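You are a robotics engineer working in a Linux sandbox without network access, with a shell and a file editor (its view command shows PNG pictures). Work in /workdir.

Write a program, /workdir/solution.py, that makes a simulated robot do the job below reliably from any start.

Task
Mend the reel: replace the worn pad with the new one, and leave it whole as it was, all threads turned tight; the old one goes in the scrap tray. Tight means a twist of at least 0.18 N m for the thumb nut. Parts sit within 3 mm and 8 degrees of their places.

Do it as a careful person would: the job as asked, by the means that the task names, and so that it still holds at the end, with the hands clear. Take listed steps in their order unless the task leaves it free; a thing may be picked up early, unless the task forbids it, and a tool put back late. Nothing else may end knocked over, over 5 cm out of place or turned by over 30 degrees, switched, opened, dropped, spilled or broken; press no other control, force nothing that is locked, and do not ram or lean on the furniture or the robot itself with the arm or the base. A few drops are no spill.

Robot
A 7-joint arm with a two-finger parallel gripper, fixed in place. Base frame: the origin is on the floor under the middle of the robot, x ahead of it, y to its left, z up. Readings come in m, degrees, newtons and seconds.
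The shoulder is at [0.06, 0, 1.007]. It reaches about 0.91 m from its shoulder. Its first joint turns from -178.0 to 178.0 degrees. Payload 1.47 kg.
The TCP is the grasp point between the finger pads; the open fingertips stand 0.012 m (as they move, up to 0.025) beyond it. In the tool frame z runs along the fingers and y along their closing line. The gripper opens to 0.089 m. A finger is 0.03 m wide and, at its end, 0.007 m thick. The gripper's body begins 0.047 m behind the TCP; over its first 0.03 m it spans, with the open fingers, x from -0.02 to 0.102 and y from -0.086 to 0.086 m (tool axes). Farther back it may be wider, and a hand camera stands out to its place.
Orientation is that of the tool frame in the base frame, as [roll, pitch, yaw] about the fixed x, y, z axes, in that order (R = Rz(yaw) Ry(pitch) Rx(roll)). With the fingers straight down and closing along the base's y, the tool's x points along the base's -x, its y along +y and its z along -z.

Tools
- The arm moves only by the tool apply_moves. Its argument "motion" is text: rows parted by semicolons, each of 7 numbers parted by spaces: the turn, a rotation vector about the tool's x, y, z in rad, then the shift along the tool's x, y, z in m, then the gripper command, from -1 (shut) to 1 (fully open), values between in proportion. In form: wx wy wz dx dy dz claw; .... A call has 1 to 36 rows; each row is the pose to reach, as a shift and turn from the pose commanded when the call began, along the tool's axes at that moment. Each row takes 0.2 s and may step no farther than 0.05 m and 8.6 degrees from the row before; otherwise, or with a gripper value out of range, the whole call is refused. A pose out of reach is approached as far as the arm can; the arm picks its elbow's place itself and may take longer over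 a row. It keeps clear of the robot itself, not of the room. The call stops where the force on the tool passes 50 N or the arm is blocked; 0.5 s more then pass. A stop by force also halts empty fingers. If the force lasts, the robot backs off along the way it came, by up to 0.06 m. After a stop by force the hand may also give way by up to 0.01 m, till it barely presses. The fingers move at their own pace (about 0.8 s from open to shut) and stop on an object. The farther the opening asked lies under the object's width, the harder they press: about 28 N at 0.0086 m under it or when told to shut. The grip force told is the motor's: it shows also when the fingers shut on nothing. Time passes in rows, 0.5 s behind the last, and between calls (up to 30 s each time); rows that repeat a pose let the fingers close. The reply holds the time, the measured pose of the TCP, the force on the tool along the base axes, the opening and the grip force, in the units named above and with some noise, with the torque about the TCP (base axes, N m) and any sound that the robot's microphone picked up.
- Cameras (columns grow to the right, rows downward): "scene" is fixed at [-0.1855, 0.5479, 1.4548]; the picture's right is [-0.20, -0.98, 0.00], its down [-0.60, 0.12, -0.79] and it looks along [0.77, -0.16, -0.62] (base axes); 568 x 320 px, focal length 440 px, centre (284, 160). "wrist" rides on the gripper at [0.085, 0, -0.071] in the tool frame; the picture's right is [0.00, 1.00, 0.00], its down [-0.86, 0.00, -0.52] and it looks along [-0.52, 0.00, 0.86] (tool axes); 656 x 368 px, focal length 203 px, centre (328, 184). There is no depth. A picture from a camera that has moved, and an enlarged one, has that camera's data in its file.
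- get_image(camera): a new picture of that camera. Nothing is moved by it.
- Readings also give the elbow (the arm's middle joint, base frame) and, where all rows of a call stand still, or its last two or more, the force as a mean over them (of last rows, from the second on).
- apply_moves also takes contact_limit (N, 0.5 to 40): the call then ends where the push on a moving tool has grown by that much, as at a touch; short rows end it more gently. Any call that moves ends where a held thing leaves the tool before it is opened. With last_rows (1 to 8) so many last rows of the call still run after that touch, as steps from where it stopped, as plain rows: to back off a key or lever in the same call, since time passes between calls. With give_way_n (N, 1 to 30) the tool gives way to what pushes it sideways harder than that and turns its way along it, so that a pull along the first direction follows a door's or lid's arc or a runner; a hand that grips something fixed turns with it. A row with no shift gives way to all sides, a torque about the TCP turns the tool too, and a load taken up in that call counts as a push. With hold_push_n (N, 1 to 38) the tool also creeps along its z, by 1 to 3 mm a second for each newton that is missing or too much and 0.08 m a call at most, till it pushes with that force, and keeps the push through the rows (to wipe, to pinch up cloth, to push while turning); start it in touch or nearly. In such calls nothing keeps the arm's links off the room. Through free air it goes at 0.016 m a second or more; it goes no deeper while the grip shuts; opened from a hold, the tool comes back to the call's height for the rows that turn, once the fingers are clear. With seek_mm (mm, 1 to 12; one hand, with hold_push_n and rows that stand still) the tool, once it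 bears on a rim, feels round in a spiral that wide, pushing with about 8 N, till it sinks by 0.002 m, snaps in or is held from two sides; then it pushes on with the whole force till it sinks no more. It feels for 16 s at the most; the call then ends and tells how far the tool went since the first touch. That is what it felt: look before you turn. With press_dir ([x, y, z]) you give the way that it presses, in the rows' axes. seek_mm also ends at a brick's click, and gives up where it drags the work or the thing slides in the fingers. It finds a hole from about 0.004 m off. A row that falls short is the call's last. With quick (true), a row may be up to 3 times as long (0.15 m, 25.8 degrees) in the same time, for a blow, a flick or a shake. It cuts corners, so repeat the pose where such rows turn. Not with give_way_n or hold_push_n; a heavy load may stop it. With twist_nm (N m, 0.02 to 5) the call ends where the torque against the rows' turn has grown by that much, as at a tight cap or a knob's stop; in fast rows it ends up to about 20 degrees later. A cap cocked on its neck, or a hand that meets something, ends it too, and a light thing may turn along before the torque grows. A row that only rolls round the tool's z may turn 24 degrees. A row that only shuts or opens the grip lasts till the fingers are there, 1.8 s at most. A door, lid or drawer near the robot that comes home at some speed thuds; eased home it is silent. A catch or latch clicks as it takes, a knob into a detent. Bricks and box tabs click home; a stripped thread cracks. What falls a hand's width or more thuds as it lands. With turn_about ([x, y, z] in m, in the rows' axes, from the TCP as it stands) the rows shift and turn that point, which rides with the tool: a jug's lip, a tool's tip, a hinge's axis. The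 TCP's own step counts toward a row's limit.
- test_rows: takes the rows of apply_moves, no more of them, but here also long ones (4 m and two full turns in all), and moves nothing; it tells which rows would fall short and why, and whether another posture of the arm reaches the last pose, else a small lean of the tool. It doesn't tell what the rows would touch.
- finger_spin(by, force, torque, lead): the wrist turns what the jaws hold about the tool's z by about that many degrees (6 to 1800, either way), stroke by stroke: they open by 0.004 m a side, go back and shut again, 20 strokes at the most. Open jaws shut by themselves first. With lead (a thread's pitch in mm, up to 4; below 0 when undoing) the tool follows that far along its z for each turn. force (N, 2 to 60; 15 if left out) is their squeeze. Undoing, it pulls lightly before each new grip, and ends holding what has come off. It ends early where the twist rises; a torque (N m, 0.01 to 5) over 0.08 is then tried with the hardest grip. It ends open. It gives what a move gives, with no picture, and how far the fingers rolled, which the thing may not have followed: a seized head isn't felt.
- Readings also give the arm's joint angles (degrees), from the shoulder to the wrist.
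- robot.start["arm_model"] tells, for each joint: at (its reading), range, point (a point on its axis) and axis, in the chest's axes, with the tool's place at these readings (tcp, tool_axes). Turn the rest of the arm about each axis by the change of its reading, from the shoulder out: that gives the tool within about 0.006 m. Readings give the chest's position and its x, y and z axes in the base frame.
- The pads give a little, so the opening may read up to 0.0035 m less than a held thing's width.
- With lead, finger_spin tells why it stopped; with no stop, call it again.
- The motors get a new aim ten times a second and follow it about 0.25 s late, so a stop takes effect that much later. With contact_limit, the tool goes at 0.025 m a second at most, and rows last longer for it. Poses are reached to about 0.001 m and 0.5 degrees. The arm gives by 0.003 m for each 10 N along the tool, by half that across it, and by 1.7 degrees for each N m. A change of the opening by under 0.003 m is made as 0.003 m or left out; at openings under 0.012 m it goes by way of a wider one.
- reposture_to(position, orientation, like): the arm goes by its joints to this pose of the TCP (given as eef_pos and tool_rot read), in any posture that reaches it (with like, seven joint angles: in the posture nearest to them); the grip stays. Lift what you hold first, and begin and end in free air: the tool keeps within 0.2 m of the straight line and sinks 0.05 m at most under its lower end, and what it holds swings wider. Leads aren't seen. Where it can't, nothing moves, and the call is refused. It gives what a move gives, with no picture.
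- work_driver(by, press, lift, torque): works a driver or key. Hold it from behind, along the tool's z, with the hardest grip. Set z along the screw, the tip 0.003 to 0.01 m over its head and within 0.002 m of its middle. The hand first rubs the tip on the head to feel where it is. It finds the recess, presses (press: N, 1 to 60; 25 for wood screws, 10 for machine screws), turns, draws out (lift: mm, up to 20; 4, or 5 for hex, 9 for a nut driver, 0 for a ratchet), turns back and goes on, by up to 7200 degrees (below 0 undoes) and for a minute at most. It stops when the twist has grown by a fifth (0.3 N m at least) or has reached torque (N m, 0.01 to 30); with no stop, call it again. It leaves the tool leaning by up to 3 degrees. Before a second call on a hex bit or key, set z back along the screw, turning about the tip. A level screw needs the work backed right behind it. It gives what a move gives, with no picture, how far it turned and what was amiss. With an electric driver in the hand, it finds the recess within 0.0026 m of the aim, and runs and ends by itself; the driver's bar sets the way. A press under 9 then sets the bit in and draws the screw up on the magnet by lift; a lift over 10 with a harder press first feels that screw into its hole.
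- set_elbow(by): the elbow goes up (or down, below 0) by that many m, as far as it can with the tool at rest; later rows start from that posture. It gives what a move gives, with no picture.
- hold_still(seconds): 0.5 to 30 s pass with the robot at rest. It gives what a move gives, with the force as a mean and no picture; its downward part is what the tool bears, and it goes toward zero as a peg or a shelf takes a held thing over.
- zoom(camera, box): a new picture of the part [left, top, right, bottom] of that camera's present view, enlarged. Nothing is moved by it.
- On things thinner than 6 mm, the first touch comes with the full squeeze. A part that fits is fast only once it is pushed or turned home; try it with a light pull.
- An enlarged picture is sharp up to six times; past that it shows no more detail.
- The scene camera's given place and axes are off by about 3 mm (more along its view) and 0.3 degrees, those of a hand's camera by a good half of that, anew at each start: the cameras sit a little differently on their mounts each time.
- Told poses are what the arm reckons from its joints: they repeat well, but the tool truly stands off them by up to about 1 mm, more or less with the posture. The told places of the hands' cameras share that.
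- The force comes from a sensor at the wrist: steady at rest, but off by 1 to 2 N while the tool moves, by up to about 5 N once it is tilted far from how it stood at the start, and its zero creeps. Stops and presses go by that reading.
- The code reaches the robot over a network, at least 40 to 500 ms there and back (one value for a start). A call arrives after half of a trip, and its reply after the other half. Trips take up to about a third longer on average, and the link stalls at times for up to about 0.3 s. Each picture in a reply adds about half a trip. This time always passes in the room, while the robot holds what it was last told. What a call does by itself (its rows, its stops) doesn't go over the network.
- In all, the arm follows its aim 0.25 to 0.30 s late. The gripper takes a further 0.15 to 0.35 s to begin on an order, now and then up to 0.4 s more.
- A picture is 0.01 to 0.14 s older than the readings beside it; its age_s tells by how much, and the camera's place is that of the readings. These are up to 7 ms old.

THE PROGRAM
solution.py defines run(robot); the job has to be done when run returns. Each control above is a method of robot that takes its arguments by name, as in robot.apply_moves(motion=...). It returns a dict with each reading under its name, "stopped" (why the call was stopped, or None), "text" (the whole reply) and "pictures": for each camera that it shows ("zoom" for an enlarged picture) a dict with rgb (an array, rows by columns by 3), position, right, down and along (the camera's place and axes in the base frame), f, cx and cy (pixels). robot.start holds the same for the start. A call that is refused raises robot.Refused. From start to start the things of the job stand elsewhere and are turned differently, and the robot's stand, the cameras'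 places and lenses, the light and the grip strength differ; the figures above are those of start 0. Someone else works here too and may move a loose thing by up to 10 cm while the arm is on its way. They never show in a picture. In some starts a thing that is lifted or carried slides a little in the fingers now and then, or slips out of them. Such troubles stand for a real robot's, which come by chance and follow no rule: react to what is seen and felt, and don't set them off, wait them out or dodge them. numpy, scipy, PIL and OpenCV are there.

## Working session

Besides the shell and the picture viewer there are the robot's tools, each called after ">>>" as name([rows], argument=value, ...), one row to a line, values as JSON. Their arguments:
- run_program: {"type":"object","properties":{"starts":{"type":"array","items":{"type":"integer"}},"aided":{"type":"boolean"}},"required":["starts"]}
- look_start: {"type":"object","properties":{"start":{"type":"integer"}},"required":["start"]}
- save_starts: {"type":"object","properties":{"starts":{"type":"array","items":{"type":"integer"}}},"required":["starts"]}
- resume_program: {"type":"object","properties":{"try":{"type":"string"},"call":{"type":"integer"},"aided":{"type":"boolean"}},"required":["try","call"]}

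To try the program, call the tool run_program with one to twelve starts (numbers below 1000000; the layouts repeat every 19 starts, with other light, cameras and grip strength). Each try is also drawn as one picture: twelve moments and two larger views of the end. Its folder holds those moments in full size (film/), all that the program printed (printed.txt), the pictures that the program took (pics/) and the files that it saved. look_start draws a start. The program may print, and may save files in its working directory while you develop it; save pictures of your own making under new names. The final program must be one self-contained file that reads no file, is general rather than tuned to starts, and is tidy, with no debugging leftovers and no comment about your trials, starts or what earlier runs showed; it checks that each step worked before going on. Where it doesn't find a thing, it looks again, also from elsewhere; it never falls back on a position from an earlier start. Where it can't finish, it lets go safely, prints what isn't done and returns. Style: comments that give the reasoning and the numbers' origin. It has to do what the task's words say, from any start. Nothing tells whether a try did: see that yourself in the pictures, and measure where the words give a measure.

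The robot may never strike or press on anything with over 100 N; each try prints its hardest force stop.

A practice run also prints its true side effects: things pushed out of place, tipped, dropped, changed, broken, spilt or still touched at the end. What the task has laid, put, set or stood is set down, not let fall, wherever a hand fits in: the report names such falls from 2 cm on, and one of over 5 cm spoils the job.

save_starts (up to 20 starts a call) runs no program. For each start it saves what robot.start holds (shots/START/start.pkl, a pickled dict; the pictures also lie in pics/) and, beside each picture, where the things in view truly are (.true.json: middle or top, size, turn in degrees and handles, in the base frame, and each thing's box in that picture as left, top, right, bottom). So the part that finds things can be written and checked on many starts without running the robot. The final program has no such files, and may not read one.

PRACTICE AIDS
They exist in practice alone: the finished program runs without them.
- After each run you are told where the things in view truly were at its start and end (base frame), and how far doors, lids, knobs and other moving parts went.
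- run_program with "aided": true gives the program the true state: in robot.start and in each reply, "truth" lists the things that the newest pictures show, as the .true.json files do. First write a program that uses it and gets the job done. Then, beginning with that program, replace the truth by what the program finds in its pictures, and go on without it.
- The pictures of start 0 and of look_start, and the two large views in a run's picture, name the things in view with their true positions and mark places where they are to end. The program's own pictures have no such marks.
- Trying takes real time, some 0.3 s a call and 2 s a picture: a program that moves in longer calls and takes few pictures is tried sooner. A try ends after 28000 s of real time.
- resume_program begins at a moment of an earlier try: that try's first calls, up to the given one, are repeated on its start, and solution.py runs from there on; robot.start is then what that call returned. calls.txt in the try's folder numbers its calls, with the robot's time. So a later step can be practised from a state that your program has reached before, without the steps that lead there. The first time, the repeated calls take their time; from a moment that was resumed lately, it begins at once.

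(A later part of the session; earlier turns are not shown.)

```bash
cd /workdir; cat dev/e7.py; cat dev/harness.py; cat dev/lib.py; cat dev/logs.py; cat dev/fake.py
```

```text
PARTS={'nut':dict(name='thumb nut',w=0.029,open=0.040,tip=0.003,seat=0.824,h=0.015,r=0.015),
 'blue':dict(name='blue reel flange',w=0.030,open=0.046,tip=0.0065,seat=0.808,h=0.016,r=0.042),
 'roll':dict(name='satin ribbon roll',w=0.056,open=0.070,tip=0.006,seat=0.783,h=0.025,r=0.028),
 'white':dict(name='white reel flange',w=0.024,open=0.040,tip=0.007,seat=0.779,h=0.022,r=0.042),
 'worn':dict(name='worn pad',w=0.048,open=0.062,tip=0.002,seat=0.770,h=0.009,r=0.024),
 'new':dict(name='new pad',w=0.048,open=0.062,tip=0.002,seat=0.770,h=0.009,r=0.024)}
def drop(P): return tip(P['w'])+P['tip']
class Lost(Exception): pass
class J:
    def __init__(s,spy): s.s=spy; s.a=Arm(spy); s.log=spy.log
    def zoom(s,P,half,tag):
        c=s.a.camera(); d=np.array(P)-c['position']; z=d@c['along']
        u=c['cx']+c['f']*(d@c['right'])/z; v=c['cy']+c['f']*(d@c['down'])/z
        W,H=656,368; h=min(c['f']*half/z,H/2); w=h*W/H; u=np.clip(u,w,W-w); v=np.clip(v,h,H-h)
        s.s.tag=tag; return s.s.zoom(camera='wrist',box=[int(u-w),int(v-h),int(u+w),int(v+h)])['pictures']['zoom']
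    def img(s,tag,cam='wrist'):
        s.s.tag=tag; return s.s.get_image(camera=cam)['pictures'][cam]
    def held(s,k,tag):
        P=PARTS[k]; a=s.a
        if a.gap<0.6*P['w']: raise Lost()
        s.zoom(a.p-UP*(drop(P)-P['h']/2),max(P['r']*1.25,0.027),tag+'_'+k)
        t=s.s.truth.get(P['name']); off=np.array(t['centre'])-UP*P['h']/2-a.p
        s.log('INHAND',k,tag,np.round(a.R.T@(off+UP*drop(P))*1000,1),t['tilt'],t['n'])
        return off
    def heading_at(s,xy):
        b=bearing(xy); best=None
        for rel in np.arange(-155,156,5):
            R=down(b+rel); q=(at(s.c,0)-at(xy,0))@R
            gap=np.hypot(max(-0.02-q[0],q[0]-0.102,0),max(abs(q[1])-0.086,0))-0.042
            cost=100*max(0,0.015-gap)+abs(b+rel-s.h0)/1000+0.1*(1+np.cos(np.radians(rel)))
            if best is None or cost<best[0]: best=(cost,b+rel)
        return best[1]
    def carry(s,k,xy,z,h):
        a=s.a; d=drop(PARTS[k]); A=a.aim.copy(); B=at(xy,z+d)
        n=int(np.ceil(np.linalg.norm((B-A)[:2])/0.02))+1; pts=[]
        for t in np.linspace(0,1,n):
            p=A+t*(B-A); r=np.linalg.norm((p-s.c)[:2])
            pts.append(at(p,d+np.interp(r,[0.105,0.135],[0.848,0.785])))
        a.move(*pts,B,heading=h,step=0.025)
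    def pick(s,k,xy,z,h):
        P=PARTS[k]; a=s.a
        for i in range(4):
            a.move(at(a.aim,max(a.aim[2],0.885)),at(xy,0.885),heading=h,gap=P['open'])
            s.zoom(at(xy,z+P['h']/2),0.065,'above_'+k)
            if z<0.76:
                a.move(at(xy,z+P['h']+0.035)); s.zoom(at(xy,z+P['h']/2),P['r']+0.012,'low_'+k)
            if P['name'] in s.s.truth and np.linalg.norm((s.s.T(P['name'])-at(xy,0))[:2])>0.0017:
                s.log('MOVED',k,xy,s.s.T(P['name'])); s.img('moved_'+k); xy=s.s.T(P['name']); continue
            break
        if a.feel(at(xy,z+drop(P)),5): s.log('TOUCH on approach',k)
        s.zoom(at(xy,z+P['h']/2),max(P['r']*1.25,0.027),'pre_'+k)
        a.grip(0.0); s.held(k,'held')
        if a.feel(at(xy,(0.848 if z>0.76 else 0.77)+drop(P)),6): s.log('SNAG',k)
        s.held(k,'lifted')
    def setdown(s,k,xy,z,h):
        P=PARTS[k]; a=s.a
        s.carry(k,xy,z+0.025,h); off=s.held(k,'carried')
        a.feel(at(xy,z+drop(P)-0.004),3); s.log('SET',k,round(a.p[2]-drop(P),4))
        if a.gap<0.6*P['w']: raise Lost()
        a.grip(P['open']); a.move(at(xy,0.885)); s.zoom(at(xy,z+P['h']/2),0.065,'parked_'+k); s.s.show()
    def put_on(s,k,h):
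        P=PARTS[k]; a=s.a; d=drop(P)
        s.carry(k,s.c+(-0.07*unit(h) if 1 else 0),0.848,h); s.zoom(at(s.c,0.80),0.06,'spindle_'+k)
        s.c=s.s.T('reel base'); off=s.held(k,'near'); off=at(off,0)*(np.linalg.norm(off[:2])>0.0016)
        a.move(at(s.c,0.843+d)-off,step=0.02); s.held(k,'over')
        seat=P['seat'] if k!='nut' else 0.829
        a.feel(at(s.c,seat+d-0.003)-off,4)
        s.log('DEPTH',k,round(a.p[2]-d,4),'seat',P['seat']); s.held(k,'down')
        if k!='nut' and a.p[2]-d>seat+0.002:
            s.log('JAM',k)
            a.send([[0]*6]*5,hold_push_n=6,seek_mm=3); s.held(k,'seek'); s.log('DEPTH2',k,round(a.p[2]-d,4))
            if a.p[2]-d>seat+0.002:
                a.feel(at(a.aim,seat+d-0.003),8); s.log('DEPTH3',k,round(a.p[2]-d,4))
        if k!='nut':
            a.grip(P['open']); a.move(at(s.c,0.885)); s.zoom(at(s.c,0.80),0.065,'on_'+k); s.s.show()
    def recover(s,k):
        a=s.a; s.log('LOST',k); print('lost',k); a.grip(0.089); s.img('lost_'+k)
        a.move(at(a.aim,0.89),s.survey,heading=s.h0); s.img('lost_'+k); s.img('lost_'+k,'scene'); s.s.show()
        t=s.s.truth[PARTS[k]['name']]; p=np.array(t['centre']); print(t['centre'],t['tilt'])
        if np.linalg.norm(p[:2]-SHOULDER)<0.68:
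            for dh in(150,90,-150):
                a.move(at(p,0.90),heading=bearing(p)+dh); s.zoom(p,0.065,'lostnear_'+k)
        if t['tilt']>8: raise RuntimeError('tilted')
        return p,t['foot_top_z'][0]
    def robust(s,k,first,then):
        for n in range(3):
            try:
                if n==0: first()
                else: s.pick(k,xy,z,s.heading_at(xy) if z<0.76 else s.h0)
                return then()
            except Lost: xy,z=s.recover(k)
        raise RuntimeError('lost')
    def body(s):
        a=s.a; S=s.s; s.c=c=S.T('thumb nut'); b=bearing(c); s.h0=h0=b+155
        s.survey=at(c,1.06)-0.14*unit(b)
        a.move(s.survey,heading=h0); pic=s.img('survey')
        P,free,_,_=free_map(pic,c)
        tot,spots=plan_spots(P,free,c,[(S.T(n),r) for n,r in(('new pad',0.05),('scrap tray',0.1)) if n in S.truth],NEED)
        a.move(at(c,0.90)); s.zoom(at(c,0.812),0.05,'cal')
        for i in range(3):
            a.turn(104); s.zoom(at(c,0.812),0.05,'cal')
        P=PARTS['nut']; a.move(at(c,0.824+drop(P)),gap=0.038)
        s.zoom(c,0.03,'nut_pre')
        for i in range(16):
            a.turn(-315,-0.001094,gap=0)
            if i>=5:
                p=a.aim.copy(); stuck=a.feel(p+UP*0.005,3,step=0.002)
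                s.log('PULL',i,stuck)
                if not stuck: break
                a.move(p)
            a.turn(315,gap=0.038)
        print('strokes',i+1); N=i+1
        a.move(at(c,0.848+drop(P))); s.held('nut','lifted')
        s.robust('nut',lambda:None,lambda:s.setdown('nut',spots['nut'],0.74,s.heading_at(spots['nut'])))
        for k in('blue','roll','white'):
            s.robust(k,lambda:s.pick(k,S.T('reel base'),PARTS[k]['seat'],h0),lambda:s.setdown(k,spots[k],0.74,s.heading_at(spots[k])))
        a.move(s.survey,heading=h0); s.img('survey_mid'); s.img('survey_mid','scene')
        def totray():
            t=S.T('scrap tray'); ht=s.heading_at(t)
            s.carry('worn',t-unit(ht)*0.06,0.82,ht); s.img('tray'); t=S.T('scrap tray')
            s.setdown('worn',t,0.744,ht)
        s.robust('worn',lambda:s.pick('worn',S.T('reel base'),0.770,h0),totray)
        p=S.T('new pad')
        s.robust('new',lambda:s.pick('new',p,0.74,s.heading_at(p)),lambda:s.put_on('new',h0))
        for k in('white','roll','blue'):
            s.robust(k,lambda:s.pick(k,spots[k],0.74,s.heading_at(spots[k])),lambda:s.put_on(k,h0))
        s.robust('nut',lambda:s.pick('nut',spots['nut'],0.74,s.heading_at(spots['nut'])),lambda:s.put_on('nut',b+157.5))
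        for i in range(16):
            slow=i>=N-2
            if i<2: ok=a.turn(315,0,gap=0,hold_push_n=4)
            else: ok=a.turn(315,0.001094,gap=0,step=9.1 if slow else 22.6,twist_nm=0.15)
            if not ok and i>=2: break
            if i<3:
                p=a.aim.copy(); stuck=a.feel(p+UP*0.004,3,step=0.002); s.log('PULL',i,stuck); a.move(p+(UP*0.001 if i==1 else 0))
            s.zoom(a.p-UP*0.018,0.03,'nut_turn_on'); s.log(S.truth['thumb nut'])
            a.turn(-315,gap=0.038)
        print('on strokes',i+1)
        for j in range(10):
            if a.read['ft_torque'][2]>0.35: break
            a.turn(2)
        print('torque',a.read['ft_torque'][2])
        s.zoom(a.p-UP*0.018,0.03,'nut_tight')
        a.grip(0.04); a.move(at(a.aim,0.90)); s.zoom(at(s.c,0.812),0.05,'done')
        a.move(s.survey,heading=h0); s.img('end')
def run(robot):
    t0=time.time(); spy=Spy(robot)
    try: J(spy).body()
    except Exception as e: spy.log(traceback.format_exc()); print('EXC',repr(e))
    spy.dump(); spy.show(); print('real min',round((time.time()-t0)/60))
import pickle, time, traceback
import numpy as _np
class Spy:
    """wraps the robot in practice: logs calls, keeps pictures with the truth"""
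    def __init__(s,robot):
        s.r=robot; s.start=robot.start; s.Refused=robot.Refused; s.n=0; s.truth={}; s.pics=[]; s.tag=''; s.last=robot.start
        s.f=open('log.txt','w'); s.note(robot.start)
        for cam,p in robot.start.get('pictures',{}).items(): s.keep('start',cam,p)
    def log(s,*a): print(*a,file=s.f,flush=True)
    def note(s,r):
        for t in r.get('truth',[]) or []:
            if 'centre' in t: s.truth[t['name']]=dict(t,n=s.n)
    def keep(s,tag,cam,p):
        from scipy.spatial.transform import Rotation
        s.pics.append(dict(tag=tag,cam=cam,n=s.n,pic=p,p=_np.array(s.last['eef_pos']),R=Rotation.from_euler('xyz',s.last['tool_rot'],degrees=True).as_matrix(),gap=s.last['finger_gap'],truth=dict(s.truth)))
    def __getattr__(s,name):
        def call(**kw):
            t0=time.time(); r=getattr(s.r,name)(**kw); s.n+=1; s.note(r); dt=time.time()-t0
            if 'eef_pos' in r: s.last=r
            if name in('zoom','get_image'):
                for p in r['pictures'].values(): s.keep(s.tag,kw['camera'],p)
                s.log(s.n,name,s.tag)
            elif name=='test_rows': s.log(s.n,name,r['text'][:300])
            else:
                extra=[l[:110] for l in r['text'].split('\n') if not l.startswith(('time_s','eef_pos','tool_rot','contact_force','ft_torque','finger_gap','gripper_force','joint angles','elbow','chest','joints allow','mean force','stopped'))]
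                s.log(s.n,'[%.0fs]'%dt,name if name!='apply_moves' else 'mv%d'%(kw['motion'].count(';')+1),{k:v for k,v in kw.items() if k!='motion'} or '','t',r.get('time_s'),r.get('eef_pos'),r.get('tool_rot'),'F',r.get('contact_force'),'T',r.get('ft_torque'),'gap',r.get('finger_gap'),r.get('gripper_force'),'j7',r['joint angles'][6],('STOP '+r['stopped'][8:70]) if r['stopped'] else '',extra or '')
            return r
        return call
    def T(s,name): return _np.array(s.truth[name]['centre'])
    def show(s):
        for k,t in s.truth.items():
            if any(w in k for w in('reel','pad','roll','nut','tray')): s.log('   ',k,t['centre'],t['yaw'],t['tilt'],t['foot_top_z'],t['n'])
    def dump(s): pickle.dump(s.pics,open('log.pkl','wb'))
import sys,glob,time,re; sys.path.insert(0,'/workdir/dev')
from logs import *
import os
_src=''.join(open(f).read() for f in sorted(glob.glob('/workdir/src/p*.py')))
open('/tmp/_sol.py','w').write(_src); sys.path.insert(0,'/tmp')
from _sol import *
TRUE={NUT:'thumb nut',BLUE:'blue reel flange',ROLL:'satin ribbon roll',WHITE:'white reel flange',NEW:'new pad',WORN:'worn pad',BASE:'reel base',TRAY:'scrap tray'}
KEY=dict(nut=NUT,blue=BLUE,roll=ROLL,white=WHITE,new=NEW,worn=WORN)
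def mk(l,white,mount=np.zeros(6)): return View(l['pic'],white,(l['p'],l['R'],l['gap']) if l['cam']=='wrist' else None,mount)
def draw(v,scene,k=1):
    im=cv2.resize(v.rgb.astype('uint8'),None,fx=k,fy=k,interpolation=cv2.INTER_CUBIC)
    for s,(R,t) in scene.items():
        P,n=outline(v,s,scene); W=P@R.T+t
        for a in v.pixel(W)[v.shows(W)]: cv2.circle(im,tuple((a*k*16-8).astype(int)),16,(0,255,0),-1,cv2.LINE_AA,4)
    return im
def reel_scene(pose,stack,x):
    axes=turn_by(UP*x[2])@pose[0]; foot=pose[1]+at(x,0)
    scene={BASE:(axes,foot),SPINDLE:(axes,foot)}
    for i,p in enumerate(stack): scene[p]=(LEVEL,at(foot[:2]+x[3+2*i:5+2*i],p.seat))
    return scene
def play(stack): return [v for p in stack for v in [0.001 if p is ROLL else 0.0001 if p is NUT else 0.0003]*2]
import pickle,glob,numpy as np
from PIL import Image, ImageDraw
def load(d):
    f=glob.glob(d+'/**/log.pkl',recursive=True)
    return pickle.load(open(f[0],'rb')) if f else []
def sheet(ims,labels,out,cols=3,scale=1.0):
    w,h=int(ims[0].shape[1]*scale),int(ims[0].shape[0]*scale)
    W=Image.new('RGB',(w*cols,h*((len(ims)+cols-1)//cols)))
    for i,(a,l) in enumerate(zip(ims,labels)):
        m=Image.fromarray(np.clip(a,0,255).astype('uint8')).convert('RGB'); k=min(w/m.width,h/m.height); m=m.resize((int(m.width*k),int(m.height*k)),Image.LANCZOS)
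        ImageDraw.Draw(m).text((2,2),str(l),fill=(255,255,0)); W.paste(m,((i%cols)*w,(i//cols)*h))
    W.save(out)
"""kinematic stand-in to smoke-test a program before the slow simulator"""
import numpy as np,pickle,sys,importlib.util,os
from scipy.spatial.transform import Rotation as Rot
sys.path.insert(0,'/workdir/dev')
from logs import load
class Fake:
    class Refused(Exception): pass
    def __init__(s,run):
        L=load(run); s.pic=[l for l in L if l['tag']=='survey'][0]['pic']; s.truth=list([l for l in L if l['tag']=='survey'][0]['truth'].values())
        s.truth.append(dict(s.truth[0],name='worn pad'))
        s.p=np.array([0.372,0.122,1.04]); s.R=Rot.from_euler('xyz',[180,0,180],degrees=True); s.gap=0.089; s.start=s.reply(); s.start['pictures']={}
    def reply(s): return {'eef_pos':s.p.round(4).tolist(),'tool_rot':s.R.as_euler('xyz',degrees=True).round(1).tolist(),'finger_gap':s.gap,'contact_force':[0,0,0],'ft_torque':[0,0,0],'joint angles':[0]*7,'stopped':None,'text':'','truth':s.truth}
    def apply_moves(s,motion,**k):
        rows=np.array([[float(v) for v in r.split()] for r in motion.split(';')]); assert 1<=len(rows)<=36 and np.isfinite(rows).all()
        pr=np.zeros(7)
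        for r in rows:
            assert np.linalg.norm(r[3:6]-pr[3:6])<=0.05
            d=np.degrees((Rot.from_rotvec(pr[:3]).inv()*Rot.from_rotvec(r[:3])).as_rotvec()); assert np.linalg.norm(d)<=(24 if np.linalg.norm(d[:2])<1e-3 else 8.6),d
            pr=r
        s.p=s.p+s.R.apply(pr[3:6]); s.R=s.R*Rot.from_rotvec(pr[:3]); s.gap=max((pr[6]+1)/2*0.089,0.05); return s.reply()
    def zoom(s,**k): return dict(pictures={'zoom':s.pic},truth=s.truth,stopped=None,text='')
    def get_image(s,camera): return dict(pictures={camera:s.pic},truth=s.truth,stopped=None,text='')
os.chdir('/tmp'); sp=importlib.util.spec_from_file_location('sol','/workdir/solution.py'); m=importlib.util.module_from_spec(sp); sp.loader.exec_module(m)
m.run(Fake('/workdir/runs/009_start19'))
```

View /workdir/start0/pics/000_scene.png

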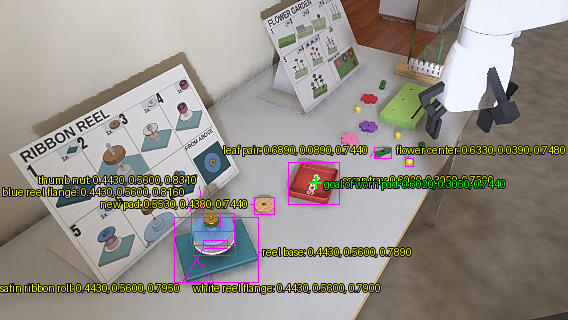

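```bash
cd /workdir; ls runs; f=$(find runs/010_start20 -name log.txt); grep -v '^   ' $f | cut -c1-230 | sed -n '1,40p'; echo ...; grep -v '^   ' $f | cut -c1-260 | tail -75
```

```text
002_start0
003_start0
004_start0
005_start0
006_start0
007_start1
007_start2
007_start3
008_start10
008_start11
008_start12
008_start13
008_start16
008_start17
008_start18
008_start4
008_start5
008_start6
008_start7
008_start9
009_start19
009_start20
009_start22
009_start24
009_start25
009_start27
009_start30
009_start31
009_start32
009_start34
009_start36
009_start37
010_start21
010_start23
010_start26
010_start27
010_start28
010_start29
010_start33
010_start35
010_start38
010_start39
010_start50
010_start55
...find: ‘runs/010_start20’: No such file or directory
```

```bash
cd /workdir; cat runs/010_*/files/log.txt 2>/dev/null | grep -o 'STOP .*' | sed 's/[0-9.]\+/N/g' | cut -c1-150 | sort | uniq -c | sort -rn | head -20; find runs/010_start20 -maxdepth 2 | grep -v png | grep -v json | head; nproc
```

```text
2find: ‘runs/010_start20’: No such file or directory
```

```bash
cd /workdir; find runs/010_start23 -maxdepth 2 | grep -v png | grep -v json | head; f=$(find runs/010_start23 -name log.txt); grep -v '^   ' $f | cut -c1-230 | sed -n '1,34p'; echo ...; grep -v '^   ' $f | cut -c1-260 | tail -62
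```

```text
runs/010_start23
runs/010_start23/log.txt
runs/010_start23/film
runs/010_start23/calls.txt
runs/010_start23/solution.py
runs/010_start23/printed.txt
runs/010_start23/pics
runs/010_start23/log.pkl
1 [5s] mv6  t 2.1 [0.2339, 0.3373, 1.06] [-179.9, 0.0, -142.2] F [0.1, 0.0, 0.3] T [0.02, 0.03, 0.0] gap 0.0888 0.1 j7 -146.5  
2 get_image survey
3 [5s] mv6  t 4.6 [0.2981, 0.4615, 0.8989] [-179.8, -0.1, -142.2] F [0.3, 0.0, -0.2] T [0.01, 0.04, 0.0] gap 0.0888 0.0 j7 -160.8  
4 zoom cal
5 [4s] mv5  t 6.8 [0.2977, 0.4616, 0.8995] [-179.8, -0.1, 113.6] F [0.1, -0.3, 0.0] T [0.05, 0.02, 0.0] gap 0.0888 0.1 j7 -61.9  
6 zoom cal
7 [4s] mv5  t 8.9 [0.2981, 0.4619, 0.8997] [-180.0, 0.1, 9.4] F [0.4, -0.1, 0.1] T [0.02, 0.05, 0.0] gap 0.0888 0.0 j7 34.3  
8 zoom cal
9 [4s] mv5  t 11.1 [0.297, 0.4624, 0.8993] [180.0, 0.0, -94.3] F [0.4, -0.1, -0.2] T [0.02, 0.06, 0.0] gap 0.0888 0.1 j7 134.0  
10 zoom cal
11 [4s] mv2  t 13.2 [0.2979, 0.4618, 0.8518] [179.9, -0.1, -94.5] F [0.4, -0.3, 0.0] T [0.05, 0.06, 0.0] gap 0.0377 0.0 j7 131.4  
12 zoom nut_pre
13 [51s] mv15  t 17.9 [0.2974, 0.462, 0.8533] [-179.9, -0.2, -139.2] F [-2.1, -1.4, 1.0] T [0.04, 0.03, 0.01] gap 0.0293 27.8 j7 -161.6  
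14 [18s] mv15  t 22.1 [0.2984, 0.4616, 0.8531] [-179.7, 0.1, -94.7] F [0.2, -0.3, -0.1] T [0.04, 0.04, 0.01] gap 0.0384 0.2 j7 131.6  
15 [52s] mv15  t 26.2 [0.2976, 0.4622, 0.8542] [-179.9, -0.1, -139.3] F [0.1, -0.1, 0.3] T [0.0, -0.03, -0.02] gap 0.0293 28.2 j7 -161.5  
16 [17s] mv15  t 30.4 [0.2987, 0.4617, 0.8541] [179.9, 0.2, -94.6] F [0.4, -0.3, 0.1] T [0.04, 0.05, 0.0] gap 0.0384 0.1 j7 131.7  
17 [46s] mv15  t 34.7 [0.2972, 0.462, 0.8554] [179.9, -0.1, -139.4] F [0.4, -0.2, 0.0] T [0.04, 0.04, 0.02] gap 0.0293 27.9 j7 -161.5  
18 [11s] mv15  t 38.9 [0.2976, 0.4628, 0.8552] [-180.0, 0.2, -94.5] F [0.0, -0.1, -0.2] T [0.03, 0.02, 0.0] gap 0.0384 0.1 j7 132.2  
19 [45s] mv15  t 43.2 [0.2975, 0.4621, 0.8567] [180.0, 0.1, -139.2] F [0.3, -0.4, 0.1] T [0.07, 0.01, 0.01] gap 0.0293 28.3 j7 -161.0  
20 [15s] mv15  t 47.4 [0.2975, 0.4623, 0.8562] [180.0, 0.1, -94.4] F [-0.2, -0.2, -0.4] T [0.05, -0.02, 0.01] gap 0.0384 0.2 j7 132.5  
21 [51s] mv15  t 51.9 [0.2975, 0.4621, 0.8576] [-180.0, -0.1, -139.0] F [0.8, -0.2, -0.2] T [0.05, 0.08, -0.03] gap 0.0293 28.3 j7 -161.3  
22 [16s] mv15  t 56.1 [0.2976, 0.4623, 0.8575] [-179.9, 0.1, -94.6] F [0.4, 0.3, 0.0] T [-0.03, 0.06, -0.01] gap 0.0384 0.0 j7 133.2  
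23 [47s] mv15  t 60.3 [0.2975, 0.4622, 0.8589] [-179.8, 0.0, -139.2] F [0.2, -0.2, 2.1] T [-0.03, 0.05, 0.03] gap 0.0293 27.9 j7 -160.6  
24 [17s] mv3 {'contact_limit': 3} t 61.6 [0.2975, 0.4622, 0.8589] [-179.8, 0.0, -139.4] F [0.6, 0.5, -0.5] T [0.0, 0.03, 0.02] gap 0.0293 27.7 j7 -160.3 STOP in row 3: the force on the tool changed by as much as was aske 
PULL 5 True
25 [12s] mv1  t 62.6 [0.2975, 0.4622, 0.8589] [-179.8, 0.0, -139.5] F [0.3, 0.2, -0.3] T [-0.02, 0.02, 0.03] gap 0.0293 27.3 j7 -160.3  
26 [17s] mv15  t 66.8 [0.2974, 0.4621, 0.8587] [179.9, 0.2, -94.5] F [0.9, -0.3, 0.0] T [0.05, 0.13, -0.01] gap 0.0384 0.1 j7 136.0  
27 [44s] mv15  t 71.2 [0.2979, 0.462, 0.8595] [-179.9, -0.2, -139.1] F [0.5, 0.2, -0.4] T [0.0, 0.09, 0.0] gap 0.0293 27.7 j7 -160.7  
28 [13s] mv3 {'contact_limit': 3} t 72.6 [0.298, 0.4619, 0.8647] [-180.0, -0.2, -139.4] F [0.3, -0.1, -0.9] T [0.02, 0.05, 0.0] gap 0.0293 27.9 j7 -160.4  
PULL 6 False
29 [5s] mv1  t 73.6 [0.2976, 0.4616, 0.8757] [-180.0, -0.2, -139.4] F [0.4, 0.2, -1.1] T [-0.03, 0.07, 0.0] gap 0.0293 27.3 j7 -160.2  
30 zoom lifted_nut
INHAND nut lifted [ 0.1 -0.7  0.5] 0 30
31 [12s] mv12  t 77.2 [0.1871, 0.5494, 0.7931] [179.6, 0.3, -152.9] F [0.2, 0.0, -0.8] T [0.04, 0.03, 0.0] gap 0.0293 28.1 j7 -133.2  
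...
INHAND nut held [ 0.  -0.3 -0.3] 0 185
186 [9s] mv8 {'contact_limit': 6} t 305.4 [0.1869, 0.549, 0.7974] [-180.0, 0.0, -153.0] F [-0.1, 0.3, -1.1] T [-0.05, 0.01, -0.01] gap 0.0288 27.8 j7 -131.3  
187 zoom lifted_nut
INHAND nut lifted [-1.  -0.5  0.2] 0 187
188 [12s] mv13  t 309.2 [0.3521, 0.5071, 0.8754] [179.9, 0.1, -139.5] F [0.3, 0.2, -1.4] T [-0.02, 0.06, 0.0] gap 0.0288 27.9 j7 -161.9  
189 zoom spindle_nut
190 zoom near_nut
INHAND nut near [ 0.1 -0.   0.2] 0 190
191 [6s] mv4  t 311.4 [0.2976, 0.4622, 0.8704] [179.9, 0.1, -139.5] F [0.3, 0.3, -0.9] T [-0.02, 0.07, 0.0] gap 0.0288 28.2 j7 -158.5  
192 zoom over_nut
INHAND nut over [-0.9 -1.1  0.2] 0 192
193 [13s] mv5 {'contact_limit': 4} t 313.5 [0.2979, 0.4622, 0.8594] [179.9, 0.1, -139.6] F [0.3, 0.2, 0.1] T [-0.07, 0.07, -0.06] gap 0.0288 27.9 j7 -158.4 STOP in row 5: the force on the tool changed by as much as was aske 
DEPTH nut 0.8317 seat 0.824
194 zoom down_nut
INHAND nut down [ 0.1 -0.2  0.2] 0 194
195 [52s] mv15 {'hold_push_n': 4} t 318.1 [0.298, 0.4627, 0.8581] [179.8, 0.0, -94.7] F [-1.5, 0.7, 2.8] T [-0.17, 0.06, 0.02] gap 0.0276 28.3 j7 146.5  
196 [19s] mv2 {'contact_limit': 3} t 319.4 [0.298, 0.4628, 0.8581] [179.8, 0.0, -94.5] F [-0.7, 0.7, -0.4] T [-0.07, 0.06, -0.02] gap 0.0276 27.9 j7 146.3 STOP in row 2: the force on the tool changed by as much as was aske 
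PULL 0 True
197 [13s] mv1  t 320.4 [0.298, 0.4627, 0.8581] [179.7, 0.1, -94.4] F [-0.2, 3.0, -1.2] T [-0.09, 0.1, -0.03] gap 0.0276 28.0 j7 146.2  
198 zoom nut_turn_on
{'name': 'thumb nut', 'centre': [0.298, 0.462, 0.838], 'size': [0.03, 0.03, 0.015], 'yaw': 18.0, 'tilt': 0, 'foot_top_z': [0.83, 0.845], 'n': 198}
199 [18s] mv15  t 325.1 [0.2978, 0.4615, 0.8586] [-180.0, 0.2, -139.4] F [0.4, 0.4, -0.4] T [-0.07, 0.07, 0.0] gap 0.0379 0.1 j7 -154.9  
200 [61s] mv15 {'hold_push_n': 4} t 330.4 [0.2976, 0.4622, 0.8576] [179.9, 0.1, -94.8] F [-0.6, -1.1, 3.4] T [-0.08, 0.07, 0.03] gap 0.0276 28.4 j7 150.8  
201 [18s] mv2 {'contact_limit': 3} t 331.9 [0.2976, 0.4622, 0.8576] [179.9, 0.1, -94.8] F [0.4, 0.6, -0.6] T [-0.06, 0.08, 0.0] gap 0.0276 27.8 j7 150.8 STOP in row 2: the force on the tool changed by as much as was aske 
PULL 1 True
202 [18s] mv1  t 333.7 [0.2976, 0.4622, 0.8576] [179.9, 0.1, -94.8] F [1.1, 1.8, -3.2] T [-0.01, 0.05, 0.0] gap 0.0276 28.2 j7 150.8  
203 zoom nut_turn_on
{'name': 'thumb nut', 'centre': [0.298, 0.462, 0.837], 'size': [0.03, 0.03, 0.015], 'yaw': 62.0, 'tilt': 0, 'foot_top_z': [0.829, 0.844], 'n': 203}
204 [17s] mv15  t 338.9 [0.2982, 0.462, 0.8583] [-180.0, 0.1, -139.7] F [0.4, 0.6, -0.8] T [-0.09, 0.07, 0.0] gap 0.0379 0.1 j7 -152.4  
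205 [49s] mv15 {'twist_nm': 0.15} t 343.1 [0.2977, 0.4623, 0.8571] [179.9, 0.1, -94.9] F [-1.2, 2.7, -0.4] T [-0.09, 0.14, 0.01] gap 0.0276 28.0 j7 151.0  
206 [15s] mv2 {'contact_limit': 3} t 344.4 [0.2977, 0.4623, 0.8571] [179.8, 0.1, -95.1] F [-1.0, 1.1, -0.4] T [-0.08, 0.11, -0.03] gap 0.0276 27.9 j7 151.2 STOP in row 2: the force on the tool changed by as much as was aske 
PULL 2 True
207 [11s] mv1  t 345.4 [0.2977, 0.4623, 0.8571] [179.8, 0.1, -95.0] F [-0.1, 0.9, -0.3] T [-0.08, 0.11, -0.04] gap 0.0276 27.8 j7 151.1  
208 zoom nut_turn_on
{'name': 'thumb nut', 'centre': [0.298, 0.462, 0.836], 'size': [0.03, 0.03, 0.015], 'yaw': 107.0, 'tilt': 0, 'foot_top_z': [0.828, 0.843], 'n': 208}
209 [17s] mv15  t 350.1 [0.2972, 0.4618, 0.8577] [-180.0, -0.1, -139.4] F [0.0, 0.6, -0.5] T [-0.1, 0.02, 0.0] gap 0.0379 0.0 j7 -152.3  
210 [49s] mv15 {'twist_nm': 0.15} t 354.7 [0.2976, 0.462, 0.8562] [180.0, -0.2, -94.7] F [-0.2, 0.6, -0.7] T [-0.11, 0.05, 0.02] gap 0.0276 27.5 j7 151.3  
211 zoom nut_turn_on
{'name': 'thumb nut', 'centre': [0.298, 0.462, 0.835], 'size': [0.03, 0.03, 0.015], 'yaw': 153.0, 'tilt': 0, 'foot_top_z': [0.827, 0.842], 'n': 211}
212 [16s] mv15  t 359.2 [0.2975, 0.4619, 0.8567] [-180.0, 0.0, -139.4] F [-0.6, 0.3, -0.3] T [-0.07, -0.04, 0.01] gap 0.0379 0.0 j7 -152.0  
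213 [49s] mv15 {'twist_nm': 0.15} t 363.4 [0.2976, 0.4621, 0.8551] [179.9, -0.1, -94.9] F [0.2, 0.2, -0.4] T [-0.01, 0.09, 0.03] gap 0.0276 27.4 j7 151.6  
214 zoom nut_turn_on
{'name': 'thumb nut', 'centre': [0.298, 0.462, 0.833], 'size': [0.03, 0.03, 0.015], 'yaw': -163.0, 'tilt': 0, 'foot_top_z': [0.826, 0.841], 'n': 214}
215 [17s] mv15  t 367.9 [0.2976, 0.462, 0.8553] [-179.9, -0.1, -139.4] F [0.5, 0.3, -0.3] T [-0.06, 0.1, 0.01] gap 0.0379 0.1 j7 -151.6  
216 [99s] mv36 {'twist_nm': 0.15} t 376.5 [0.2975, 0.4621, 0.8544] [180.0, -0.2, -94.7] F [0.1, 0.6, -0.4] T [-0.08, 0.09, 0.03] gap 0.0276 27.4 j7 151.1  
217 zoom nut_turn_on
{'name': 'thumb nut', 'centre': [0.298, 0.462, 0.832], 'size': [0.03, 0.03, 0.015], 'yaw': -118.0, 'tilt': 0, 'foot_top_z': [0.825, 0.84], 'n': 217}
218 [15s] mv15  t 381.0 [0.2975, 0.4619, 0.855] [179.8, 0.2, -139.3] F [0.2, 0.3, -0.2] T [-0.04, 0.06, -0.01] gap 0.0379 0.1 j7 -152.1  
219 [90s] mv36 {'twist_nm': 0.15} t 389.1 [0.2977, 0.462, 0.8534] [-180.0, -0.1, -60.9] F [0.3, 1.0, -0.5] T [0.15, -0.15, -0.14] gap 0.0276 27.9 j7 119.0 STOP in row 34: the torque grew by the amount asked; the commanded  
220 [9s] mv1  t 390.1 [0.2977, 0.462, 0.8534] [180.0, -0.1, -62.2] F [-0.1, -0.2, 1.0] T [-0.12, 0.08, 0.23] gap 0.0276 28.0 j7 120.2  
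221 [9s] mv1  t 391.1 [0.2977, 0.462, 0.8534] [180.0, -0.1, -64.1] F [1.3, 1.8, 0.0] T [-0.08, 0.07, 0.16] gap 0.0276 27.8 j7 122.0  
222 [9s] mv1  t 392.0 [0.2977, 0.462, 0.8534] [179.9, -0.1, -66.1] F [0.8, 0.9, -0.2] T [-0.22, 0.23, 0.21] gap 0.0276 27.9 j7 123.9  
223 [8s] mv1  t 392.9 [0.2977, 0.462, 0.8534] [179.9, -0.1, -67.9] F [0.7, 0.2, -0.2] T [0.06, -0.13, 0.27] gap 0.0276 28.1 j7 125.7  
224 [8s] mv1  t 393.9 [0.2977, 0.462, 0.8534] [179.9, -0.2, -69.9] F [1.1, 0.1, -0.4] T [-0.04, 0.12, 0.33] gap 0.0276 27.8 j7 127.6  
225 [9s] mv1  t 394.9 [0.2977, 0.462, 0.8534] [179.9, -0.2, -72.1] F [0.6, -0.1, -0.4] T [-0.03, 0.03, 0.41] gap 0.0276 27.8 j7 129.7  
226 zoom nut_tight
227 [10s] mv1  t 396.8 [0.2978, 0.462, 0.8533] [179.9, -0.2, -72.6] F [0.4, 0.4, -0.6] T [-0.06, 0.07, 0.0] gap 0.0401 0.1 j7 130.2  
228 [3s] mv2  t 398.1 [0.2974, 0.4619, 0.9008] [-179.8, 0.1, -72.6] F [0.4, 0.3, -0.8] T [-0.05, 0.08, -0.01] gap 0.0401 0.0 j7 131.7  
229 zoom done
230 [11s] mv20  t 403.3 [0.265, 0.3983, 0.9821] [179.9, 0.1, 76.4] F [0.1, 0.1, -0.7] T [-0.01, 0.03, -0.01] gap 0.0401 0.1 j7 -12.8  
231 [11s] mv19  t 407.9 [0.2334, 0.3375, 1.06] [179.9, 0.2, -142.5] F [-0.1, 0.7, -0.5] T [-0.1, 0.01, 0.0] gap 0.0401 0.0 j7 -146.9  
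232 get_image end
```

```bash
cd /workdir; cat $(find runs/009_* runs/010_* -name log.txt) | grep -o 'STOP .*' | sed 's/[0-9.]\+/N/g' | cut -c1-190 | sort | uniq -c | sort -rn | head -14
```

```text
    125 STOP in row N: the force on the tool changed by as much as was aske 
     30 STOP in row N: the force on the tool changed by as much as was ask 
      9 STOP in row N: the torque grew by the amount asked; the commanded  
      7 STOP in row N: it sank and bears again, or is held from two sides;  ['the tool went since the first touch: [N, -N, -N]']
      7 STOP in row N: it sank and bears again, or is held from two sides;  ['the tool went since the first touch: [-N, -N, -N]']
      4 STOP in row N: the force on the tool changed by as much as was aske ['stops so far: N, the hardest at N N']
      2 STOP in row N: it sank and bears again, or is held from two sides;  ['the tool went since the first touch: [-N, N, -N]']
      2 STOP in row N: it sank and bears again, or is held from two sides;  ['the tool went since the first touch: [-N, -N, N]']
      1 STOP in row N: the torque grew by the amount asked; the commanded p 
      1 STOP in row N: the torque grew by the amount asked; the commanded  ['stops so far: N, the hardest at N N']
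      1 STOP in row N: the force on the tool passed its limit at N N (the  ['the tool went since the first touch: [N, -N, -N]', 'stops so far: N, the hardest at N N']
      1 STOP in row N: it sank and bears again, or is held from two sides;  ['the tool went since the first touch: [N, N, -N]']
```

```bash
cd /workdir; grep -rh "row's line" runs/00[2-7]* --include=*.txt | cut -c1-420 | head -3; echo; grep -rhoi "the torque grew[^\"']*" runs/00[2-7]* --include=*.txt | cut -c1-300 | sort | uniq -c | sort -rn | head -3; echo; grep -rh "left the tool" runs --include=*.txt | cut -c1-400 | head -3; echo; grep -rhi "out of reach" runs --include=*.txt | cut -c1-500 | head -3; cat dev/arm.py 2>/dev/null | head -80; head -5 runs/010_start23/calls.txt | cut -c1-200
```

```text
16 apply_moves {'contact_limit': 3} t 17.7 [0.4433, 0.56, 0.863] [179.7, -0.3, -135.1] F [-0.1, -0.4, 0.8] T [0.04, 0.02, 0.0] gap 0.0 22.0 stop: stopped in row 5: the force on the tool changed by as much as was asked; the commanded pose now lies on the row's line, as far along as the tool got ["stopped in row 5: the force on the tool changed by as much as was asked; the commanded pose now lies on the row's line, as 


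64 [24.9s] apply_moves {} t 111.8 [0.3808, 0.5691, 0.8497] [180.0, 0.7, -162.3] F [0.3, 2.5, 0.0] T [0.06, -0.03, 0.0] gap 0.0075 28.4 j7 -135.5 stop: stopped in row 4: the held thing left the tool; the commanded pose is now the measured one ['stops so far: 1, the hardest at 58 N']
76 [22.5s] apply_moves {} t 126.5 [0.3803, 0.5692, 0.8558] [-179.7, 0.5, -162.1] F [-0.6, 0.2, -0.2] T [0.01, -0.09, 0.0] gap 0.0075 27.5 j7 -135.6 stop: stopped in row 4: the held thing left the tool; the commanded pose is now the measured one ['stops so far: 1, the hardest at 58 N']
88 [17.5s] apply_moves {} t 141.2 [0.3797, 0.5688, 0.8543] [-179.8, 0.6, -162.1] F [-1.4, 0.6, 0.0] T [0.05, -0.08, -0.01] gap 0.0075 28.2 j7 -134.8 stop: stopped in row 4: the held thing left the tool; the commanded pose is now the measured one ['stops so far: 1, the hardest at 58 N']

77 [20.0s] apply_moves {} t 132.8 [0.2339, 0.6943, 0.8623] [-179.5, 0.2, -144.9] F [3.8, -6.6, 1.3] T [-0.12, -0.06, 0.0] gap 0.0559 26.4 j7 -142.0 stop: None ['out of reach, approached as far as the arm can: row 6 (row 6: the arm is stretched; short by 0.031 m and 0.0 degrees)']
79 [15.3s] apply_moves {} t 134.5 [0.2327, 0.6977, 0.8421] [-179.0, 0.6, -145.1] F [0.7, -4.2, -1.6] T [-0.03, 0.06, 0.0] gap 0.0559 27.0 j7 -140.8 stop: stopped in row 4: the force on the tool passed its limit at 56 N (the readings are from after the stop); the commanded pose is now the measured one ['out of reach, approached as far as the arm can: row 3 (row 3: the arm is stretched; short by 0.011 m and 0.0 degrees)', 'stops so far: 1, the hardest at 56 N']
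82 [2.4s] apply_moves {} t 138.1 [0.23, 0.6996, 0.8455] [-179.4, 0.9, -145.3] F [-0.5, 0.0, 0.7] T [0.02, -0.05, 0.01] gap 0.0722 0.1 j7 -140.3 stop: None ['out of reach, approached as far as the arm can: row 1 (row 1: the arm is stretched; short by 0.032 m and 0.0 degrees)', 'stops so far: 1, the hardest at 56 N']
import itertools
import numpy as np, cv2
from scipy.spatial.transform import Rotation
UP=np.array([0,0,1.]); SHOULDER=np.array([0.06,0.0])
def at(xy,z): return np.array([xy[0],xy[1],z],float)
def unit(deg): return np.array([np.cos(np.radians(deg)),np.sin(np.radians(deg)),0.])
def bearing(p): return np.degrees(np.arctan2(p[1]-SHOULDER[1],p[0]-SHOULDER[0]))
def down(heading,lean=0.): return Rotation.from_euler('yxz',[lean,180,heading],degrees=True).as_matrix()
def tip(gap): return 0.012-0.04204+np.sqrt(0.055**2-(gap/2-0.0089)**2)
class Arm:
    def __init__(s,robot):
        s.robot=robot; s.read=robot.start; s.claw=s.gap/0.089*2-1; s.aim,s.axes=s.p,s.R
    p=property(lambda s:np.array(s.read['eef_pos']))
    R=property(lambda s:Rotation.from_euler('xyz',s.read['tool_rot'],degrees=True).as_matrix())
    gap=property(lambda s:s.read['finger_gap'])
    @property
    def heading(s):
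        b=bearing(s.aim); h=np.degrees(np.arctan2(s.axes[0,1],-s.axes[1,1]))
        return b+(h-b+180)%360-180
    @property
    def lean(s): return np.degrees(np.arctan2(s.axes[2,0],-s.axes[2,2]))
    def send(s,rows,gap=None,**options):
        if gap is not None: s.claw=float(np.clip(gap/0.089*2-1,-1,1))
        text='; '.join(' '.join('%.5f'%v for v in (*row,s.claw)) for row in rows)
        s.read=s.robot.apply_moves(motion=text,**options)
        end=np.asarray(rows[-1],float); goal=s.aim+s.axes@end[3:]; axes=s.axes@Rotation.from_rotvec(end[:3]).as_matrix()
        stop=s.read['stopped']
        off=Rotation.from_matrix(axes.T@s.R).as_rotvec()
        if stop and "row's line" in stop and not end[:3].any():
            way=(goal-s.aim)/np.linalg.norm(goal-s.aim); s.aim=s.aim+way*((s.p-s.aim)@way)
        elif stop or 'out of reach' in s.read['text']: s.aim,s.axes=s.p,s.R
        elif 'hold_push_n' in options: s.aim,s.axes=(s.p if 'seek_mm' in options else at(goal,s.p[2])),axes
        elif np.linalg.norm(s.read['contact_force'])>2.5: s.aim,s.axes=goal,axes
        else: s.aim,s.axes=goal+0.3*(s.p-goal),axes@Rotation.from_rotvec(0.3*off).as_matrix()
        return not stop
    def move(s,*points,heading=None,lean=0.,step=0.04,**options):
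        path=np.array([s.aim,*points]); h0,l0=s.heading,s.lean; h1=h0 if heading is None else heading
        along=np.r_[0,np.cumsum(np.linalg.norm(np.diff(path,axis=0),axis=1)+1e-6)]
        per=min(step/along[-1],7.5/(np.hypot(h1-h0,lean-l0)+1e-6))
        ts=np.concatenate([np.linspace(a,b,int(np.ceil((b-a)/per))+1)[1:] for a,b in zip(along[:-1]/along[-1],along[1:]/along[-1])])
        size=36 if abs(h1-h0)<170 else 22
        for part in np.array_split(ts,int(np.ceil(len(ts)/size))):
            rows=[]
            for t in part:
                p=np.array([np.interp(t*along[-1],along,c) for c in path.T]); R=down(h0+t*(h1-h0),l0+t*(lean-l0))
                rows.append([*Rotation.from_matrix(s.axes.T@R).as_rotvec(),*(s.axes.T@(p-s.aim))])
            if not s.send(rows,**options): return False
        return True
    def feel(s,to,force,step=0.004):
        d=s.axes.T@(to-s.aim); n=int(min(36,np.ceil(np.linalg.norm(d)/step)))
        return not s.send([[0,0,0,*(d*i/n)] for i in range(1,n+1)],contact_limit=force)
    def grip(s,gap): return s.send([[0]*6],gap=gap)
    def turn(s,deg,sink=0.,gap=None,step=22.6,**options):
        n=int(np.ceil(abs(deg)/step))
        return s.send([[0,0,np.radians(deg)*i/n,0,0,sink*i/n] for i in range(0 if gap is not None else 1,n+1)],gap=gap,**options)
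    def camera(s):
        R=s.R
        return dict(position=s.p+R@[0.085,0,-0.071],right=R@[0,1,0],down=R@[-0.8566,0,-0.516],along=R@[-0.516,0,0.8566],f=203.1,cx=328,cy=184)
1 2.1 s apply_moves
2 2.3 s get_image
3 4.6 s apply_moves
4 4.9 s zoom
5 6.8 s apply_moves
```

```bash
cd /workdir; for r in 009_start27 009_start30 010_start21 010_start23; do echo "== $r"; cat runs/$r/printed.txt | cut -c1-400 | tail -8; ls runs/$r; done; cat /tmp/v.py; ls /tmp/t*.py; cat /tmp/t6.py | head -40
```

```text
== 009_start27
    try: body(robot,x)
         ~~~~^^^^^^^^^
  File "solution.py", line 183, in body
    robust(k,lambda:pick(x,k,c0,PARTS[k]['seat'],R),lambda:setdown(x,k,spots[k],0.74,R))
    ~~~~~~^^^^^^^^^^^^^^^^^^^^^^^^^^^^^^^^^^^^^^^^^^^^^^^^^^^^^^^^^^^^^^^^^^^^^^^^^^^^^^
  File "solution.py", line 180, in robust
    raise RuntimeError('lost')
RuntimeError: lost
calls.txt
film
film.png
log.pkl
log.txt
pics
printed.txt
solution.py
== 009_start30
    try: body(robot,x)
         ~~~~^^^^^^^^^
  File "solution.py", line 194, in body
    robust(k,lambda:pick(x,k,spots[k],0.74,R),lambda:put_on(x,k,c0,R))
    ~~~~~~^^^^^^^^^^^^^^^^^^^^^^^^^^^^^^^^^^^^^^^^^^^^^^^^^^^^^^^^^^^^
  File "solution.py", line 180, in robust
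    raise RuntimeError('lost')
RuntimeError: lost
calls.txt
film
film.png
log.pkl
log.txt
pics
printed.txt
solution.py
== 010_start21
strokes 7
lost nut
[0.298, 0.397, 0.747] 0
EXC Refused('row 1 steps farther than a row can; nothing moved')
real min 28
calls.txt
film
film.png
log.pkl
log.txt
pics
printed.txt
solution.py
== 010_start23
strokes 7
on strokes 7
torque 0.41
real min 35
calls.txt
film
film.png
log.pkl
log.txt
pics
printed.txt
solution.py
import sys,re; sys.path.insert(0,'dev')
from logs import *
import glob
S=[]
for d in sys.argv[1].split(','):
  for dd in sorted(glob.glob('runs/'+d)):
    L=load(dd); S+=[(dd[-3:],l) for l in L if re.fullmatch(sys.argv[2],l['tag'])]
cols=int(sys.argv[3]) if len(sys.argv)>3 else 3
sheet([l['pic']['rgb'] for d,l in S],[f"{d} {l['n']} {l['tag']} gap {l['gap']}" for d,l in S],'m1.png',cols,3/cols)
print(len(S))
/tmp/t1.py
/tmp/t2.py
/tmp/t3.py
/tmp/t4.py
/tmp/t5.py
/tmp/t6.py
import sys,pickle; sys.path.insert(0,'dev')
from lib import *
CAL=pickle.load(open('/tmp/cal.pkl','rb'))
np.set_printoptions(precision=2,suppress=True,linewidth=200)
FLIP=np.diag([1.,-1,-1]); OLD=dict(nut=.003,blue=.0065,roll=.006,white=.007,new=.002,worn=.002)
BELOW=dict(new=[],white=[NEW],roll=[NEW,WHITE],blue=[NEW,WHITE,ROLL],nut=[NEW,WHITE,ROLL,BLUE])
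rows={};ims=[];labs=[]
for d in sorted(glob.glob('runs/010_*')):
    L=load(d); w,m,pose=CAL[d]; log=open(d+'/log.txt').read(); out=[]
    for l in L:
        mm=re.fullmatch('(held|lifted|carried|near|over|down|spindle)_(nut|blue|roll|white|new|worn)',l['tag'])
        if not mm: continue
        k=mm.group(2); s=KEY[k]; v=mk(l,w,m); p,R=l['p'],l['R']; drop=fingertip(s.width)+OLD[k]
        if mm.group(1)=='spindle':
            st=BELOW[k]; x,met=fit([v],lambda x:reel_scene(pose,st,x),[0.004,0.004,0.05]+play(st),0.005); pose=reel_scene(pose,st,x)[BASE]; continue
        def held(x): return {s:(R@turn_by([x[4],x[3],0])@FLIP,p+R@(x[:3]+[0,0,drop]))}
        t0=time.time(); x,met=fit([v],held,[0.002,0.001,0.004,0.03,0.01],0.006)
        t=l['truth'][TRUE[s]]; e=(held(x)[s][1]-(np.array(t['centre'])-UP*s.height/2))@R
        rows.setdefault(l['tag'],[]).append([met[s],*(e*1e3),np.degrees(x[3]),np.degrees(x[4]),time.time()-t0])
        if mm.group(1) in('over','down'):
            off=(held(x)[s][1]-pose[1])@R*1e3
            out.append('%s(%.1f %.1f t%.1f)'%(k if mm.group(1)=='over' else '>',off[0],off[1],np.degrees(x[3])))
            if mm.group(1)=='down': out.append(re.search('DEPTH %s (\S+)'%k,log).group(1)[2:5]+('J' if 'JAM '+k in log else ' ')+' ')
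        if met[s]<0.6: ims.append(draw(v,held(x))); labs.append(d[-2:]+l['tag'])
    print(d[-2:],''.join(out))
for k,r in sorted(rows.items()): r=np.array(r); print('%-13s'%k,len(r),'min %.2f'%r[:,0].min(),'med',np.median(r,0),'maxabs',abs(r).max(0)[1:6])
if ims: sheet(ims,labs,'m1.png',3,1)
```

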